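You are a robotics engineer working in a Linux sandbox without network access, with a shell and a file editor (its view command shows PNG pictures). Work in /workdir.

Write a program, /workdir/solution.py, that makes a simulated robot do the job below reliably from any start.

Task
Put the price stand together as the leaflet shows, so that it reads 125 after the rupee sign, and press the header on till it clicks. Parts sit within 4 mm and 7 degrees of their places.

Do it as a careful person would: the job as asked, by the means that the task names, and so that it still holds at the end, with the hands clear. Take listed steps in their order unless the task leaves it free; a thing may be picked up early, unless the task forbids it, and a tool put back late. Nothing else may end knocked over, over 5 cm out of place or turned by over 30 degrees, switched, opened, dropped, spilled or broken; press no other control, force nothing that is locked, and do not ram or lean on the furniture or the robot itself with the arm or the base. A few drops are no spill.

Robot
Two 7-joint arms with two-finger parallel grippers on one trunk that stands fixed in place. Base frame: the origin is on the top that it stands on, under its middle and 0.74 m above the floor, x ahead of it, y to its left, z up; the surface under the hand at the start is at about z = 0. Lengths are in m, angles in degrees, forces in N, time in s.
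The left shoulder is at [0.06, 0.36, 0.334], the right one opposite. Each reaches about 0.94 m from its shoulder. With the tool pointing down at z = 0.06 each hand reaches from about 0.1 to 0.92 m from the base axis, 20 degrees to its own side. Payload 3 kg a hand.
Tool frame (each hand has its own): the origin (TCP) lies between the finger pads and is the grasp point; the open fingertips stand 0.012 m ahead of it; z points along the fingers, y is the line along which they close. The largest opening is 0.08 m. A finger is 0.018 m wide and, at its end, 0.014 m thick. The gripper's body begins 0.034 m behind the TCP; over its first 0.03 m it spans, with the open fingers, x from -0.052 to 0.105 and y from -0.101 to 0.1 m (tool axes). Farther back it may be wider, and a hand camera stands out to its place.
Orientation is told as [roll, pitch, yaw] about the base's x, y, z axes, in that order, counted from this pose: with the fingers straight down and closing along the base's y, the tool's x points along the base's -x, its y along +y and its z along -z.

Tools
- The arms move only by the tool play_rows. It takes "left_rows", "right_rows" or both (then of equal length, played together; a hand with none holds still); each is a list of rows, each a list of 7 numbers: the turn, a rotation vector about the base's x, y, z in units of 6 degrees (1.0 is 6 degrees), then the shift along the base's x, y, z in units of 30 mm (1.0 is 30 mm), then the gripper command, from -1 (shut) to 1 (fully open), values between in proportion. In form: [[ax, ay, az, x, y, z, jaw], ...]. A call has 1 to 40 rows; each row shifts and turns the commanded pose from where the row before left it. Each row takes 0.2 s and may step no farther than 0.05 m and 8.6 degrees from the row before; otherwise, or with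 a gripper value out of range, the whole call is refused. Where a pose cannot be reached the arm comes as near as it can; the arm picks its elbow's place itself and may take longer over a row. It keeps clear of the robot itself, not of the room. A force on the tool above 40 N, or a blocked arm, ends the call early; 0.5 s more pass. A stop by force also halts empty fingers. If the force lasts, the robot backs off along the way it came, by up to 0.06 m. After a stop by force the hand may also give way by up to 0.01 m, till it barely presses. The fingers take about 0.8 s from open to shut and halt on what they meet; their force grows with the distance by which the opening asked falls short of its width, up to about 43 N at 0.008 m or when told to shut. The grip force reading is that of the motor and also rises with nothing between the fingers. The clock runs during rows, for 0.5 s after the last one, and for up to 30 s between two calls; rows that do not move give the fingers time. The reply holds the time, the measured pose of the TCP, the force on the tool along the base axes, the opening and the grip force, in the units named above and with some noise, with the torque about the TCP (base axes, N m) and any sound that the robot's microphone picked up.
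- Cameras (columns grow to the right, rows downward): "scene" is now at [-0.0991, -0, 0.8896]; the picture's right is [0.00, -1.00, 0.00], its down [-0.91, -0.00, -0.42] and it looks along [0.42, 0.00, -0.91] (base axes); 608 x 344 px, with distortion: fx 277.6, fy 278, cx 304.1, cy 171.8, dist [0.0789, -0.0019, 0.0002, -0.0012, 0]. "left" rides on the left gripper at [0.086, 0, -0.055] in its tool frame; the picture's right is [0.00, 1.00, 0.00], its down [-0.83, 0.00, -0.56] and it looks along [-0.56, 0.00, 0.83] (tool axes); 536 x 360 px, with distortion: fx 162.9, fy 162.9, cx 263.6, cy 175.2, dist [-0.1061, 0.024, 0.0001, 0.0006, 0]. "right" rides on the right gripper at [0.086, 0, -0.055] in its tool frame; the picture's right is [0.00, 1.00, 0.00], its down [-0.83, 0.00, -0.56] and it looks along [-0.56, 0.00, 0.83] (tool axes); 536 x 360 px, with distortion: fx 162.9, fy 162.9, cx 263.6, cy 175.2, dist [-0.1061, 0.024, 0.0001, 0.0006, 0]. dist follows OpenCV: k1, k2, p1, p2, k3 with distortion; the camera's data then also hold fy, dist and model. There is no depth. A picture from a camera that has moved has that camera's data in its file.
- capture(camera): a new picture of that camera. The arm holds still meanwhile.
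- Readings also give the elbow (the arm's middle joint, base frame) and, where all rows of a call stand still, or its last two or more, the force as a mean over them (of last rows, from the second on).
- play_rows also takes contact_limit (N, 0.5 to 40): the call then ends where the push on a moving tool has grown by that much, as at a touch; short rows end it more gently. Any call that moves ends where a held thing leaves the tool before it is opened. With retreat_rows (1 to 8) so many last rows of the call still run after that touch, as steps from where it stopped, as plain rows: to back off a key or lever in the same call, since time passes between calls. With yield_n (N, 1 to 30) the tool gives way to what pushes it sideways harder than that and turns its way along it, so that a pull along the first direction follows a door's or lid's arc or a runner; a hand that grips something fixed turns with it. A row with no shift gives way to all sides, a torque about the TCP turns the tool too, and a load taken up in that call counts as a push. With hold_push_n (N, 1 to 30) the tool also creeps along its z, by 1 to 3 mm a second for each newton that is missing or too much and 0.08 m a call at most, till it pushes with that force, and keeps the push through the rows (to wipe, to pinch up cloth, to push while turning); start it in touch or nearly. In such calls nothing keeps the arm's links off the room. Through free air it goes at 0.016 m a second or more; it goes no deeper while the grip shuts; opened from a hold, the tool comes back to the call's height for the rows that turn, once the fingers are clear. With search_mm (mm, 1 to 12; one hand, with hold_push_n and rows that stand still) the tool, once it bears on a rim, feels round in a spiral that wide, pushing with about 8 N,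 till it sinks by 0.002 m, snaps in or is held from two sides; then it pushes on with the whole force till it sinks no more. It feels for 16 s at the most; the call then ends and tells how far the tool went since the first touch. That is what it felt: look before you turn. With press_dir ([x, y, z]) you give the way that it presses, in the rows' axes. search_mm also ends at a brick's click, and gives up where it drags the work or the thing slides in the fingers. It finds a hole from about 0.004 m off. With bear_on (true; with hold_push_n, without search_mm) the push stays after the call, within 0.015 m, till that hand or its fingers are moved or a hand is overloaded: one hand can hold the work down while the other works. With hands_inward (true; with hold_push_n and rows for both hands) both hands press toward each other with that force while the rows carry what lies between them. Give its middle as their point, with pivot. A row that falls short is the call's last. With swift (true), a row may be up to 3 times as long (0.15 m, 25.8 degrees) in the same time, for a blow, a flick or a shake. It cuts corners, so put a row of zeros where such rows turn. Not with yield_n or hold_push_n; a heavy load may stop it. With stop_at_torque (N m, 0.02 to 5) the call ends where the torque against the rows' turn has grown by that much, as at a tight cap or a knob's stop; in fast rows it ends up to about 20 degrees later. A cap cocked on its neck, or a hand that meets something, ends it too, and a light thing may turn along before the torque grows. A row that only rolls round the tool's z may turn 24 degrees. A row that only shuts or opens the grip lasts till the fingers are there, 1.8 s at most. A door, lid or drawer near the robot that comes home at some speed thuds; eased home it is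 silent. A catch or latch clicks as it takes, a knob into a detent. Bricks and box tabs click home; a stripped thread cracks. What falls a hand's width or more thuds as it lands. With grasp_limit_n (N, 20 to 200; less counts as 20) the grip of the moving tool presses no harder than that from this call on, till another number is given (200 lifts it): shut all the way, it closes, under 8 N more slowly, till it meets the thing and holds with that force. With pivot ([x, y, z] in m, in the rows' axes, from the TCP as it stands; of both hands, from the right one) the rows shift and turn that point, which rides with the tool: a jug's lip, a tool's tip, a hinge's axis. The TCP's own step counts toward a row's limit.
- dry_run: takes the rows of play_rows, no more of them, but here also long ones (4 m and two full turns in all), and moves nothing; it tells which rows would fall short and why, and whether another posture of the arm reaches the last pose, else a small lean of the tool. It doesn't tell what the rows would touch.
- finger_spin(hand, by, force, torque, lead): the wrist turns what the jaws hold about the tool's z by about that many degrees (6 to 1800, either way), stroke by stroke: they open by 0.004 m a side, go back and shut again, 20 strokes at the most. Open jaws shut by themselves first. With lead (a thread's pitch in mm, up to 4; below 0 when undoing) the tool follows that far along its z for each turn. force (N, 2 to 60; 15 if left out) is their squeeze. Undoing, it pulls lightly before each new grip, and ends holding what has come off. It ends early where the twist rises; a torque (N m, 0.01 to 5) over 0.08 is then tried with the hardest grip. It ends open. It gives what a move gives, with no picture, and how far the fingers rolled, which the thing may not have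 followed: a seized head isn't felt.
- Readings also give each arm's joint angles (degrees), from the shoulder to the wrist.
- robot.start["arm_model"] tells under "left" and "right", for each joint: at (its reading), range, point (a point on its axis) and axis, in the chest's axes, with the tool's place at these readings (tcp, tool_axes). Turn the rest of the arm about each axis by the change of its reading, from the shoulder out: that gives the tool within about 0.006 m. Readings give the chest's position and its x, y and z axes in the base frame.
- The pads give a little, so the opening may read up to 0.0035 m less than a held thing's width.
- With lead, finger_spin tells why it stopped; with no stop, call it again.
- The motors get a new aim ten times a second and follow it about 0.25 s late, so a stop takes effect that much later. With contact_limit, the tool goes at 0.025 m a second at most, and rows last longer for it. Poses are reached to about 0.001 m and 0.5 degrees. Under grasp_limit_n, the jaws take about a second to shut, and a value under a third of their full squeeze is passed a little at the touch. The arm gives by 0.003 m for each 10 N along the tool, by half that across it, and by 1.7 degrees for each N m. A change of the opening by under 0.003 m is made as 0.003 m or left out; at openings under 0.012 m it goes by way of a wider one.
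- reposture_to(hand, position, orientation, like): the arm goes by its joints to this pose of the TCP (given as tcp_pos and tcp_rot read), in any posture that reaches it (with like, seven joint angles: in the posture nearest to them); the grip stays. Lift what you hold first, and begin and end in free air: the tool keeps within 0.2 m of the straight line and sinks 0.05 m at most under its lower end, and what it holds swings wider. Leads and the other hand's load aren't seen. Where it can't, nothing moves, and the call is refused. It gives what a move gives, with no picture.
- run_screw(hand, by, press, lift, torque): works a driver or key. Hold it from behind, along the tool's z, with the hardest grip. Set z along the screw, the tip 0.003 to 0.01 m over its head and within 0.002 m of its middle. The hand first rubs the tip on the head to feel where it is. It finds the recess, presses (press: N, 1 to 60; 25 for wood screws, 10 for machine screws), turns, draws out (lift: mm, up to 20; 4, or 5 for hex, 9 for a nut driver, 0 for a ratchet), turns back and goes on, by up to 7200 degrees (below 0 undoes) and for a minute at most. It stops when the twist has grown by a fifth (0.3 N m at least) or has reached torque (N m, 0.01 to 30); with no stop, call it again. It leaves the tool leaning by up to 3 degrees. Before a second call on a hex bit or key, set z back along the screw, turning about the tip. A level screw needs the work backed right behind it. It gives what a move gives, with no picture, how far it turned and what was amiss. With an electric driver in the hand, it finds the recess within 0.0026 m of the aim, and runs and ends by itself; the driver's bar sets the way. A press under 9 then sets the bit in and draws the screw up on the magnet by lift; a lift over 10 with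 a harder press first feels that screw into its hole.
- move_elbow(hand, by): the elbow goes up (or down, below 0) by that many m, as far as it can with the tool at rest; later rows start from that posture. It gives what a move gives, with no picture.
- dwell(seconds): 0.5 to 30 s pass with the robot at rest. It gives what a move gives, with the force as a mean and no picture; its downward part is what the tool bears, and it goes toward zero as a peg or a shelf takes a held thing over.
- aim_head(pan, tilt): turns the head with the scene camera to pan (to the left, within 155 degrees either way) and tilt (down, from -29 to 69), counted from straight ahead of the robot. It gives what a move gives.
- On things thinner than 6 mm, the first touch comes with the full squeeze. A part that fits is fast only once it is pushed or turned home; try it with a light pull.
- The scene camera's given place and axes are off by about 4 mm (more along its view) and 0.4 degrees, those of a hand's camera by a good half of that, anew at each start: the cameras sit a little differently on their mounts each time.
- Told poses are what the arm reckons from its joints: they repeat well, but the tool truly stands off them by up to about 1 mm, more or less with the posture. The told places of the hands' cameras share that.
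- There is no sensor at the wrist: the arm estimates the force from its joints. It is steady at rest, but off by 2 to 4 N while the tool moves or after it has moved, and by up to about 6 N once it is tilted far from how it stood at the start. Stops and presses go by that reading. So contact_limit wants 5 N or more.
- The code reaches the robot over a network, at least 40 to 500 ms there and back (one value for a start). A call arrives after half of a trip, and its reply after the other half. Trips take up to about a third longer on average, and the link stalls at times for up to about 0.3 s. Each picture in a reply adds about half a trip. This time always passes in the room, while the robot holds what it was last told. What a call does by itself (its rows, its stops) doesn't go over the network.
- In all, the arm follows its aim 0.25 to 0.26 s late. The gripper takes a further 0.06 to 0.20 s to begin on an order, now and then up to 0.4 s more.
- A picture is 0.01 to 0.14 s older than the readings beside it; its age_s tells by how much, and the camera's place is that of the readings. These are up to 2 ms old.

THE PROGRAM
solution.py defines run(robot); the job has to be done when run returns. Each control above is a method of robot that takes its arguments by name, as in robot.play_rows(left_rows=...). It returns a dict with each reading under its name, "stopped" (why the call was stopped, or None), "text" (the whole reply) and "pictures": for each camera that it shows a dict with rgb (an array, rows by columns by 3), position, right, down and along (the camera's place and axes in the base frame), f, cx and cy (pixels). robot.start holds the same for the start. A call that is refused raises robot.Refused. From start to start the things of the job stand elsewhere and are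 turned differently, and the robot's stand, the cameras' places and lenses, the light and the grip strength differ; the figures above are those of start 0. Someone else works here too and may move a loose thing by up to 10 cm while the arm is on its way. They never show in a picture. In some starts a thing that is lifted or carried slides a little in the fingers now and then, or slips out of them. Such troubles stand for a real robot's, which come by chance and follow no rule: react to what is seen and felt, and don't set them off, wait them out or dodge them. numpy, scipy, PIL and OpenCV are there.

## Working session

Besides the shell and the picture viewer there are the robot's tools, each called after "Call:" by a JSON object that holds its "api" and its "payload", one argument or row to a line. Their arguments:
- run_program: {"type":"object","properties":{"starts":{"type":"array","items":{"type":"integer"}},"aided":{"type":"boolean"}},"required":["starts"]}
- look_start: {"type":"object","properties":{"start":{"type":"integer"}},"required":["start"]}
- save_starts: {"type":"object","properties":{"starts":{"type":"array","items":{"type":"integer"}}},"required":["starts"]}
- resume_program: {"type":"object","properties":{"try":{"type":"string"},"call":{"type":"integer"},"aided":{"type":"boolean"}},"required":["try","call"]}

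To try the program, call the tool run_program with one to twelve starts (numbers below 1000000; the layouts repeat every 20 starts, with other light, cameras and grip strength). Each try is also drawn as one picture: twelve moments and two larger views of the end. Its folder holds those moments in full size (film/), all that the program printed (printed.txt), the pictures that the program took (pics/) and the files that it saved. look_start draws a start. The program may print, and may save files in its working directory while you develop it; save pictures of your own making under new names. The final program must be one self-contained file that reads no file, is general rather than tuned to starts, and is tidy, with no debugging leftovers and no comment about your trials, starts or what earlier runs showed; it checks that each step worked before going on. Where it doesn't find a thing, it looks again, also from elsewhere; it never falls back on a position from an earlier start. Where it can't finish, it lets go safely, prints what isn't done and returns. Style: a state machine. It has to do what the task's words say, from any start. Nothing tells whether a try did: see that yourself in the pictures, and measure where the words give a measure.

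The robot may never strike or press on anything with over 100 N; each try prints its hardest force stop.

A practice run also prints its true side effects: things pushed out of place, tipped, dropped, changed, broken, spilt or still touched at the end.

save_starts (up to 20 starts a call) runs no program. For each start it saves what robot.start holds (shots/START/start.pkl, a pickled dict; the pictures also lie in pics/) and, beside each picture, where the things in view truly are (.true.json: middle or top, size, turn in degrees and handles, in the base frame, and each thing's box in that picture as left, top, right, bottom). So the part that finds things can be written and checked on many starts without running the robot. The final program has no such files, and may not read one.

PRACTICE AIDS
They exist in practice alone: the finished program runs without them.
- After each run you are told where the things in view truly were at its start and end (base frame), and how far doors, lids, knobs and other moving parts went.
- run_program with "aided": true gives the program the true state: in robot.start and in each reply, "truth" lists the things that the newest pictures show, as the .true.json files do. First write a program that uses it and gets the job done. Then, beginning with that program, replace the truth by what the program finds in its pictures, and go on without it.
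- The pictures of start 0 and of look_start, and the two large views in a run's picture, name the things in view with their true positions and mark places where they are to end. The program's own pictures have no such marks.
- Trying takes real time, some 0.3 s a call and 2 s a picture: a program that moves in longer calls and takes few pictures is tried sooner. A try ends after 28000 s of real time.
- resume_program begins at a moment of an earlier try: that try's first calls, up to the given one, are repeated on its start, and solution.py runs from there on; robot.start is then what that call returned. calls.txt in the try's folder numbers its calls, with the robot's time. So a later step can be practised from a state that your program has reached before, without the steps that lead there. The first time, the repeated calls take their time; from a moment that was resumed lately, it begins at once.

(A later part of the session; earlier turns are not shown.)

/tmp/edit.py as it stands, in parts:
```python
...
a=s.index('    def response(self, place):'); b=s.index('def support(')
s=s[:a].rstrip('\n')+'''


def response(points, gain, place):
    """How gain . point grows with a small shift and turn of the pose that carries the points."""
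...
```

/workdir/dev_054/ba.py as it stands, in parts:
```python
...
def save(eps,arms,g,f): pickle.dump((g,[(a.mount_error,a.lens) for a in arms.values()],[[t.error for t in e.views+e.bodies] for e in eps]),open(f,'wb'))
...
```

Call:
{"api": "run_program", "payload": {
  "starts": [510,511,512,513,514,515,516,517,518,519]
}}

```text
start 510: the program ran to its end; ended at 547 s after 354 calls; force stops 0; side effects: none; picture: runs/056_start510/film.png
truly, at the start (base frame, m): price stand foot middle [0.361, 0.108, 0.023], turned -120.0 degrees; square stem middle [0.266, 0.417, 0.049], turned -102.0 degrees; price frame middle [0.396, 0.389, 0.057], turned -102.0 degrees; rupee sign tile middle [0.29, -0.106, 0.043], turned -92.0 degrees; figure one tile middle [0.358, -0.172, 0.065], turned -92.0 degrees; figure two tile middle [0.361, -0.044, 0.065], turned -92.0 degrees; figure five tile middle [0.291, -0.042, 0.043], turned -92.0 degrees; offer header middle [0.323, 0.405, 0.053], turned -102.0 degrees; figure three tile middle [0.36, -0.108, 0.065], turned -92.0 degrees; price stand leaflet middle [0.58, 0.2, 0.133], turned -86.0 degrees; tile holder middle [0.325, -0.107, 0.02], turned -92.0 degrees; parts holder middle [0.332, 0.403, 0.017], turned -102.0 degrees; figure seven tile middle [0.288, -0.17, 0.043], turned -92.0 degrees
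truly, at the end (base frame, m): price stand foot middle [0.361, 0.108, 0.023], turned -120.0 degrees; square stem middle [0.361, 0.108, 0.057], turned -120.0 degrees; price frame middle [0.361, 0.108, 0.118], turned -120.0 degrees; rupee sign tile middle [0.396, 0.171, 0.142], turned -120.0 degrees; figure one tile middle [0.373, 0.13, 0.142], turned -119.0 degrees; figure two tile middle [0.349, 0.088, 0.142], turned -120.0 degrees; figure five tile middle [0.325, 0.046, 0.142], turned -120.0 degrees; offer header middle [0.361, 0.108, 0.192], turned -120.0 degrees; rakhi packet middle [0.015, -0.575, 0.009], turned -87.0 degrees
The header has clicked
Done: the stand reads rupee 1 2 5

start 511: the program ran to its end; ended at 726 s after 515 calls; force stops 0; side effects: none; picture: runs/056_start511/film.png
truly, at the start (base frame, m): price stand foot middle [0.246, 0.025, 0.023], turned -51.0 degrees; square stem middle [0.21, 0.252, 0.049], turned -75.0 degrees; price frame middle [0.338, 0.286, 0.057], turned -75.0 degrees; rupee sign tile middle [0.218, -0.207, 0.043], turned -101.0 degrees; figure one tile middle [0.274, -0.284, 0.065], turned -101.0 degrees; figure two tile middle [0.299, -0.158, 0.065], turned -101.0 degrees; figure five tile middle [0.231, -0.145, 0.043], turned -101.0 degrees; offer header middle [0.266, 0.267, 0.053], turned -75.0 degrees; price stand leaflet middle [0.536, 0.003, 0.133], turned -93.0 degrees; figure three tile middle [0.287, -0.221, 0.065], turned -101.0 degrees; tile holder middle [0.252, -0.214, 0.02], turned -101.0 degrees; figure seven tile middle [0.205, -0.27, 0.043], turned -101.0 degrees; parts holder middle [0.275, 0.269, 0.017], turned -75.0 degrees
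truly, at the end (base frame, m): price stand foot middle [0.246, 0.025, 0.023], turned -51.0 degrees; square stem middle [0.246, 0.025, 0.057], turned -50.0 degrees; price frame middle [0.246, 0.025, 0.118], turned -140.0 degrees; rupee sign tile middle [0.302, 0.071, 0.142], turned -140.0 degrees; figure one tile middle [0.265, 0.04, 0.142], turned -140.0 degrees; figure two tile middle [0.229, 0.009, 0.142], turned -140.0 degrees; figure five tile middle [0.191, -0.022, 0.142], turned -141.0 degrees; offer header middle [0.246, 0.025, 0.192], turned -140.0 degrees; rakhi packet middle [-0.035, -0.675, 0.009], turned -87.0 degrees
The header has clicked
Done: the stand reads rupee 1 2 5

start 512: the program ran to its end; ended at 686 s after 556 calls; force stops 0; side effects: none; picture: runs/056_start512/film.png
truly, at the start (base frame, m): price stand foot middle [0.229, 0.008, 0.023], turned 51.0 degrees; price frame middle [0.343, 0.267, 0.057], turned -84.0 degrees; rupee sign tile middle [0.245, -0.206, 0.043], turned -93.0 degrees; figure one tile middle [0.312, -0.273, 0.065], turned -93.0 degrees; figure two tile middle [0.318, -0.146, 0.065], turned -93.0 degrees; figure five tile middle [0.248, -0.142, 0.043], turned -93.0 degrees; offer header middle [0.268, 0.259, 0.053], turned -84.0 degrees; price stand leaflet middle [0.514, -0.014, 0.133], turned -90.0 degrees; figure three tile middle [0.315, -0.21, 0.065], turned -93.0 degrees; parts holder middle [0.278, 0.26, 0.017], turned -84.0 degrees; tile holder middle [0.28, -0.208, 0.02], turned -93.0 degrees; figure seven tile middle [0.242, -0.27, 0.043], turned -93.0 degrees
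truly, at the end (base frame, m): price stand foot middle [0.229, 0.008, 0.023], turned 51.0 degrees; square stem middle [0.229, 0.008, 0.057], turned -128.0 degrees; price frame middle [0.229, 0.008, 0.118], turned -128.0 degrees; rupee sign tile middle [0.274, 0.064, 0.142], turned -128.0 degrees; figure one tile middle [0.245, 0.027, 0.142], turned -128.0 degrees; figure two tile middle [0.214, -0.011, 0.142], turned -128.0 degrees; figure five tile middle [0.185, -0.049, 0.142], turned -128.0 degrees; offer header middle [0.229, 0.008, 0.192], turned -128.0 degrees; rakhi packet middle [-0.035, -0.675, 0.009], turned -87.0 degrees
The header has clicked
Done: the stand reads rupee 1 2 5

start 513: the program ran to its end; ended at 707 s after 553 calls; force stops 0; side effects: none; picture: runs/056_start513/film.png
truly, at the start (base frame, m): price stand foot middle [0.327, -0.042, 0.023], turned -137.0 degrees; square stem middle [0.266, 0.216, 0.049], turned -100.0 degrees; price frame middle [0.396, 0.193, 0.057], turned -100.0 degrees; rupee sign tile middle [0.275, -0.259, 0.043], turned -94.0 degrees; figure one tile middle [0.34, -0.328, 0.065], turned -94.0 degrees; figure two tile middle [0.349, -0.2, 0.065], turned -94.0 degrees; figure five tile middle [0.279, -0.195, 0.043], turned -94.0 degrees; offer header middle [0.323, 0.206, 0.053], turned -100.0 degrees; price stand leaflet middle [0.587, 0.043, 0.133], turned -95.0 degrees; figure three tile middle [0.344, -0.264, 0.065], turned -94.0 degrees; figure seven tile middle [0.27, -0.323, 0.043], turned -94.0 degrees; tile holder middle [0.31, -0.262, 0.02], turned -94.0 degrees; parts holder middle [0.333, 0.204, 0.017], turned -100.0 degrees
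truly, at the end (base frame, m): price stand foot middle [0.304, -0.03, 0.023], turned -138.0 degrees; square stem middle [0.304, -0.03, 0.057], turned -137.0 degrees; price frame middle [0.304, -0.03, 0.118], turned -137.0 degrees; rupee sign tile middle [0.357, 0.019, 0.142], turned -137.0 degrees; figure one tile middle [0.322, -0.013, 0.142], turned -137.0 degrees; figure two tile middle [0.287, -0.047, 0.142], turned -137.0 degrees; figure five tile middle [0.252, -0.079, 0.142], turned -137.0 degrees; offer header middle [0.304, -0.03, 0.192], turned -137.0 degrees; rakhi packet middle [0.015, -0.725, 0.009], turned -87.0 degrees
The header has clicked
Done: the stand reads rupee 1 2 5

start 514: the program ran to its end; ended at 557 s after 374 calls; force stops 0; side effects: none; picture: runs/056_start514/film.png
truly, at the start (base frame, m): price stand foot middle [0.295, 0.05, 0.023], turned -2.0 degrees; square stem middle [0.216, 0.295, 0.049], turned -87.0 degrees; price frame middle [0.349, 0.301, 0.057], turned -87.0 degrees; rupee sign tile middle [0.235, -0.159, 0.043], turned -96.0 degrees; figure one tile middle [0.298, -0.231, 0.065], turned -96.0 degrees; figure two tile middle [0.312, -0.103, 0.065], turned -96.0 degrees; figure five tile middle [0.243, -0.096, 0.043], turned -96.0 degrees; offer header middle [0.274, 0.298, 0.053], turned -87.0 degrees; price stand leaflet middle [0.526, 0.114, 0.133], turned -93.0 degrees; figure three tile middle [0.305, -0.167, 0.065], turned -96.0 degrees; parts holder middle [0.284, 0.298, 0.017], turned -87.0 degrees; tile holder middle [0.27, -0.163, 0.02], turned -96.0 degrees; figure seven tile middle [0.228, -0.223, 0.043], turned -96.0 degrees
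truly, at the end (base frame, m): price stand foot middle [0.295, 0.05, 0.023], turned -2.0 degrees; square stem middle [0.295, 0.05, 0.057], turned -92.0 degrees; price frame middle [0.295, 0.05, 0.118], turned -92.0 degrees; rupee sign tile middle [0.298, 0.123, 0.142], turned -92.0 degrees; figure one tile middle [0.297, 0.075, 0.142], turned -92.0 degrees; figure two tile middle [0.294, 0.027, 0.142], turned -93.0 degrees; figure five tile middle [0.292, -0.022, 0.142], turned -93.0 degrees; offer header middle [0.295, 0.05, 0.192], turned -92.0 degrees; rakhi packet middle [-0.035, -0.625, 0.009], turned -87.0 degrees
The header has clicked
Done: the stand reads rupee 1 2 5

start 515: the program ran to its end; ended at 524 s after 384 calls; force stops 0; side effects: none; picture: runs/056_start515/film.png
truly, at the start (base frame, m): price stand foot middle [0.198, 0.027, 0.023], turned -49.0 degrees; square stem middle [0.159, 0.281, 0.049], turned -96.0 degrees; price frame middle [0.291, 0.267, 0.057], turned -96.0 degrees; rupee sign tile middle [0.182, -0.207, 0.043], turned -88.0 degrees; figure one tile middle [0.254, -0.269, 0.065], turned -88.0 degrees; figure two tile middle [0.25, -0.141, 0.065], turned -88.0 degrees; figure five tile middle [0.18, -0.143, 0.043], turned -88.0 degrees; offer header middle [0.216, 0.274, 0.053], turned -96.0 degrees; price stand leaflet middle [0.485, 0.057, 0.133], turned -97.0 degrees; figure three tile middle [0.252, -0.205, 0.065], turned -88.0 degrees; parts holder middle [0.226, 0.273, 0.017], turned -96.0 degrees; tile holder middle [0.217, -0.206, 0.02], turned -88.0 degrees
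truly, at the end (base frame, m): price stand foot middle [0.198, 0.027, 0.023], turned -49.0 degrees; square stem middle [0.198, 0.027, 0.057], turned -139.0 degrees; price frame middle [0.198, 0.027, 0.118], turned -138.0 degrees; rupee sign tile middle [0.252, 0.075, 0.142], turned -138.0 degrees; figure one tile middle [0.217, 0.043, 0.142], turned -138.0 degrees; figure two tile middle [0.181, 0.011, 0.142], turned -138.0 degrees; figure five tile middle [0.145, -0.022, 0.142], turned -139.0 degrees; offer header middle [0.198, 0.027, 0.192], turned -138.0 degrees; rakhi packet middle [-0.085, -0.675, 0.009], turned -87.0 degrees
The header has clicked
Done: the stand reads rupee 1 2 5

start 516: the program ran to its end; ended at 1241 s after 749 calls; force stops 0; side effects: none; picture: runs/056_start516/film.png
truly, at the start (base frame, m): price stand foot middle [0.309, -0.032, 0.023], turned -120.0 degrees; square stem middle [0.261, 0.215, 0.049], turned -75.0 degrees; price frame middle [0.39, 0.249, 0.057], turned -75.0 degrees; rupee sign tile middle [0.293, -0.26, 0.043], turned -89.0 degrees; figure one tile middle [0.364, -0.323, 0.065], turned -89.0 degrees; figure two tile middle [0.361, -0.195, 0.065], turned -89.0 degrees; figure five tile middle [0.291, -0.196, 0.043], turned -89.0 degrees; offer header middle [0.317, 0.23, 0.053], turned -75.0 degrees; price stand leaflet middle [0.563, -0.04, 0.133], turned -91.0 degrees; figure three tile middle [0.363, -0.259, 0.065], turned -89.0 degrees; parts holder middle [0.327, 0.233, 0.017], turned -75.0 degrees; figure seven tile middle [0.294, -0.324, 0.043], turned -89.0 degrees; tile holder middle [0.328, -0.26, 0.02], turned -89.0 degrees
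truly, at the end (base frame, m): price stand foot middle [0.28, -0.031, 0.023], turned -120.0 degrees; square stem middle [0.28, -0.031, 0.057], turned -120.0 degrees; price frame middle [0.28, -0.031, 0.118], turned -121.0 degrees; rupee sign tile middle [0.316, 0.031, 0.142], turned -121.0 degrees; figure one tile middle [0.292, -0.01, 0.142], turned -121.0 degrees; figure two tile middle [0.267, -0.051, 0.142], turned -121.0 degrees; figure five tile middle [0.242, -0.093, 0.142], turned -121.0 degrees; offer header middle [0.28, -0.031, 0.192], turned -121.0 degrees; rakhi packet middle [0.015, -0.725, 0.009], turned -87.0 degrees
Slipped out of the fingers: stem
Slipped out of the fingers: header
Slipped out of the fingers: header
Slipped out of the fingers: header
The header has clicked
Done: the stand reads rupee 1 2 5

start 517: the program ran to its end; ended at 488 s after 352 calls; force stops 0; side effects: none; picture: runs/056_start517/film.png
truly, at the start (base frame, m): price stand foot middle [0.286, 0.063, 0.023], turned -165.0 degrees; square stem middle [0.26, 0.311, 0.049], turned -95.0 degrees; price frame middle [0.393, 0.299, 0.057], turned -95.0 degrees; rupee sign tile middle [0.264, -0.159, 0.043], turned -98.0 degrees; figure one tile middle [0.324, -0.232, 0.065], turned -98.0 degrees; figure two tile middle [0.342, -0.105, 0.065], turned -98.0 degrees; figure five tile middle [0.273, -0.095, 0.043], turned -98.0 degrees; offer header middle [0.318, 0.305, 0.053], turned -95.0 degrees; price stand leaflet middle [0.583, 0.134, 0.133], turned -98.0 degrees; figure three tile middle [0.333, -0.169, 0.065], turned -98.0 degrees; parts holder middle [0.328, 0.304, 0.017], turned -95.0 degrees; tile holder middle [0.299, -0.164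, 0.02], turned -98.0 degrees; figure seven tile middle [0.255, -0.222, 0.043], turned -98.0 degrees
truly, at the end (base frame, m): price stand foot middle [0.286, 0.064, 0.023], turned -166.0 degrees; square stem middle [0.285, 0.064, 0.057], turned -76.0 degrees; price frame middle [0.285, 0.064, 0.118], turned -76.0 degrees; rupee sign tile middle [0.269, 0.134, 0.142], turned -77.0 degrees; figure one tile middle [0.279, 0.087, 0.142], turned -76.0 degrees; figure two tile middle [0.29, 0.041, 0.142], turned -76.0 degrees; figure five tile middle [0.302, -0.006, 0.142], turned -76.0 degrees; offer header middle [0.285, 0.064, 0.192], turned -76.0 degrees; rakhi packet middle [0.015, -0.625, 0.009], turned -87.0 degrees
The header has clicked
Done: the stand reads rupee 1 2 5

start 518: the program ran to its end; ended at 612 s after 451 calls; force stops 0; side effects: none; picture: runs/056_start518/film.png
truly, at the start (base frame, m): price stand foot middle [0.163, -0.038, 0.023], turned 76.0 degrees; square stem middle [0.162, 0.231, 0.049], turned -88.0 degrees; price frame middle [0.295, 0.236, 0.057], turned -88.0 degrees; rupee sign tile middle [0.177, -0.258, 0.043], turned -95.0 degrees; figure one tile middle [0.241, -0.328, 0.065], turned -95.0 degrees; figure two tile middle [0.252, -0.201, 0.065], turned -95.0 degrees; figure five tile middle [0.183, -0.195, 0.043], turned -95.0 degrees; offer header middle [0.22, 0.233, 0.053], turned -88.0 degrees; price stand leaflet middle [0.431, -0.125, 0.133], turned -91.0 degrees; figure three tile middle [0.247, -0.265, 0.065], turned -95.0 degrees; parts holder middle [0.23, 0.234, 0.017], turned -88.0 degrees; tile holder middle [0.212, -0.262, 0.02], turned -95.0 degrees; figure seven tile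 middle [0.171, -0.322, 0.043], turned -95.0 degrees
truly, at the end (base frame, m): price stand foot middle [0.158, -0.039, 0.023], turned 74.0 degrees; square stem middle [0.158, -0.039, 0.057], turned -106.0 degrees; price frame middle [0.159, -0.039, 0.118], turned -105.0 degrees; rupee sign tile middle [0.178, 0.03, 0.142], turned -105.0 degrees; figure one tile middle [0.165, -0.017, 0.142], turned -105.0 degrees; figure two tile middle [0.152, -0.063, 0.142], turned -105.0 degrees; figure five tile middle [0.139, -0.109, 0.142], turned -104.0 degrees; offer header middle [0.159, -0.039, 0.192], turned -105.0 degrees; rakhi packet middle [-0.085, -0.725, 0.009], turned -87.0 degrees
The header has clicked
Done: the stand reads rupee 1 2 5

start 519: the program ran to its end; ended at 689 s after 504 calls; force stops 0; side effects: none; picture: runs/056_start519/film.png
truly, at the start (base frame, m): price stand foot middle [0.215, 0.057, 0.023], turned 80.0 degrees; square stem middle [0.208, 0.264, 0.049], turned -85.0 degrees; price frame middle [0.34, 0.275, 0.057], turned -85.0 degrees; rupee sign tile middle [0.234, -0.213, 0.043], turned -91.0 degrees; figure one tile middle [0.303, -0.279, 0.065], turned -91.0 degrees; figure two tile middle [0.305, -0.151, 0.065], turned -91.0 degrees; figure five tile middle [0.235, -0.149, 0.043], turned -91.0 degrees; offer header middle [0.266, 0.269, 0.053], turned -85.0 degrees; price stand leaflet middle [0.514, 0.102, 0.133], turned -85.0 degrees; figure three tile middle [0.304, -0.215, 0.065], turned -91.0 degrees; tile holder middle [0.269, -0.214, 0.02], turned -91.0 degrees; figure seven tile middle [0.233, -0.277, 0.043], turned -91.0 degrees; parts holder middle [0.275, 0.27, 0.017], turned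 -85.0 degrees
truly, at the end (base frame, m): price stand foot middle [0.194, 0.021, 0.023], turned 80.0 degrees; square stem middle [0.194, 0.021, 0.057], turned -101.0 degrees; price frame middle [0.194, 0.021, 0.118], turned -101.0 degrees; rupee sign tile middle [0.207, 0.092, 0.142], turned -101.0 degrees; figure one tile middle [0.198, 0.045, 0.142], turned -101.0 degrees; figure two tile middle [0.188, -0.003, 0.142], turned -101.0 degrees; figure five tile middle [0.179, -0.05, 0.142], turned -101.0 degrees; offer header middle [0.194, 0.021, 0.192], turned -101.0 degrees; rakhi packet middle [-0.035, -0.675, 0.009], turned -87.0 degrees
The header has clicked
Done: the stand reads rupee 1 2 5
```

```bash
cd /workdir; cmp solution.py dev_054/solution_final.py && echo same; python - <<'EOF'
from PIL import Image, ImageDraw
import glob
ds=sorted(glob.glob('/workdir/runs/05[56]_start*'))
M=Image.new('RGB',(5*268,4*200))
for i,d in enumerate(ds):
    f=sorted(glob.glob(d+'/pics/*.png'),key=lambda p:int(p.split('/')[-1].split('_')[0]))[-1]
    im=Image.open(f).convert('RGB').crop((100,0,436,250)).resize((268,200)); ImageDraw.Draw(im).text((3,3),d[-3:],fill=(255,255,0))
    M.paste(im,(268*(i%5),200*(i//5)))
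M.save('/tmp/a.png')
EOF
```

```text
same
```

View /tmp/a.png

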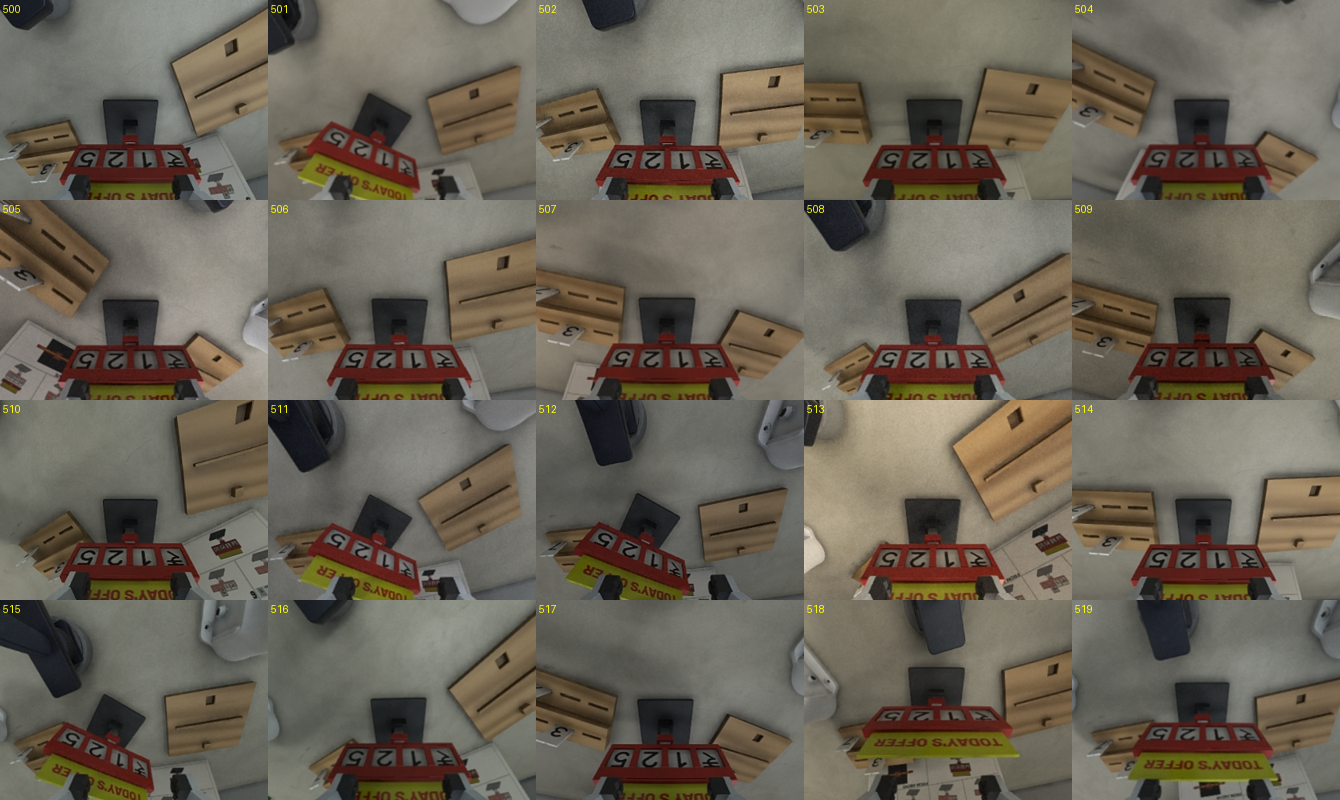

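View /workdir/runs/056_start516/film.png

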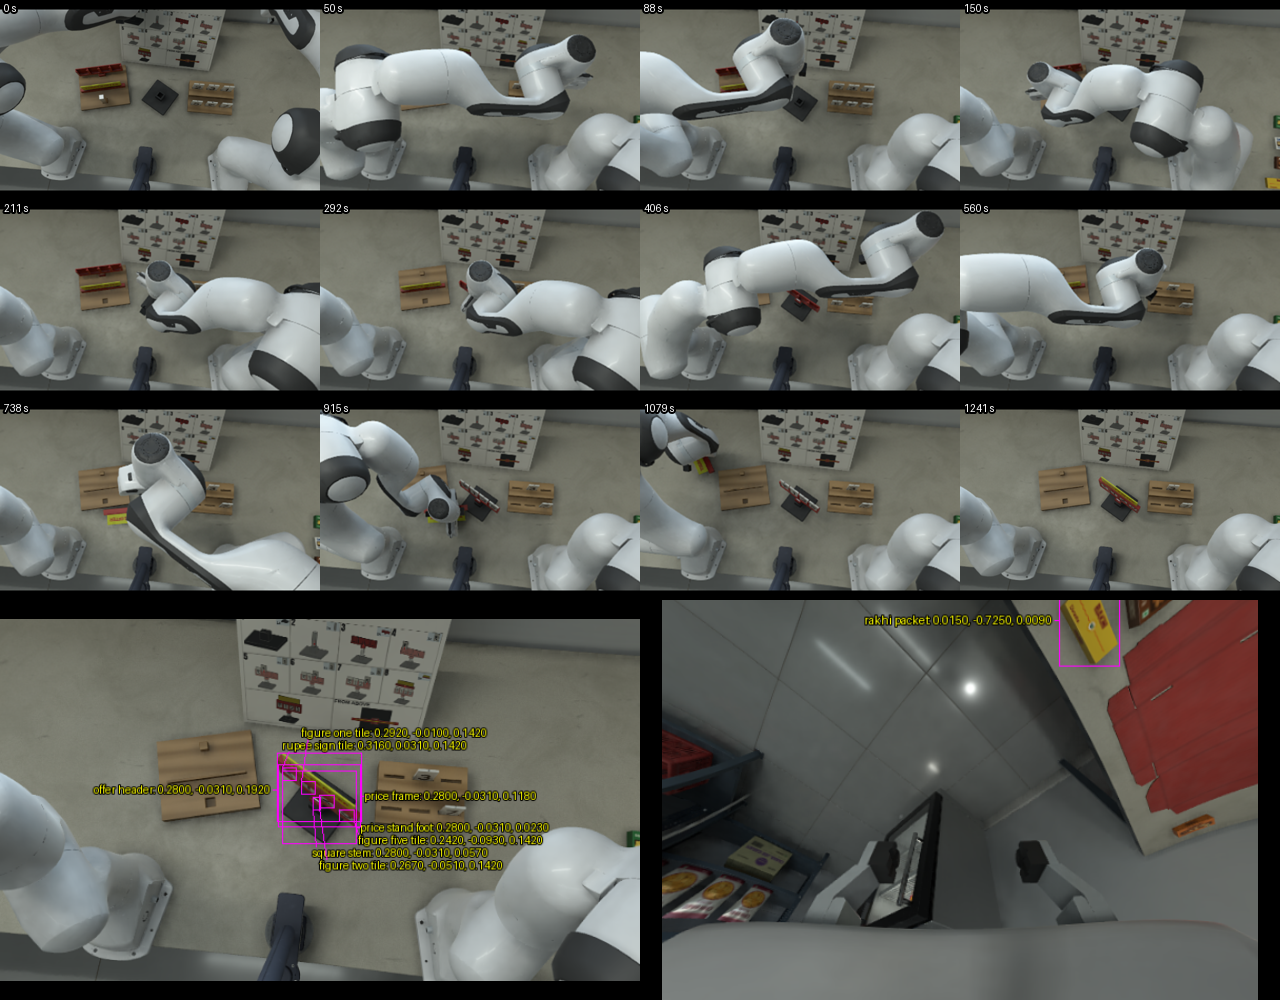

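```bash
cd /workdir && cmp solution.py dev_054/solution_final.py && echo identical && python3 -m py_compile solution.py && echo compiles && wc -l solution.py && grep -nE "open\(|pickle|truth|imwrite|\.save\(" solution.py | head
```

```text
identical
compiles
1921 solution.py
```

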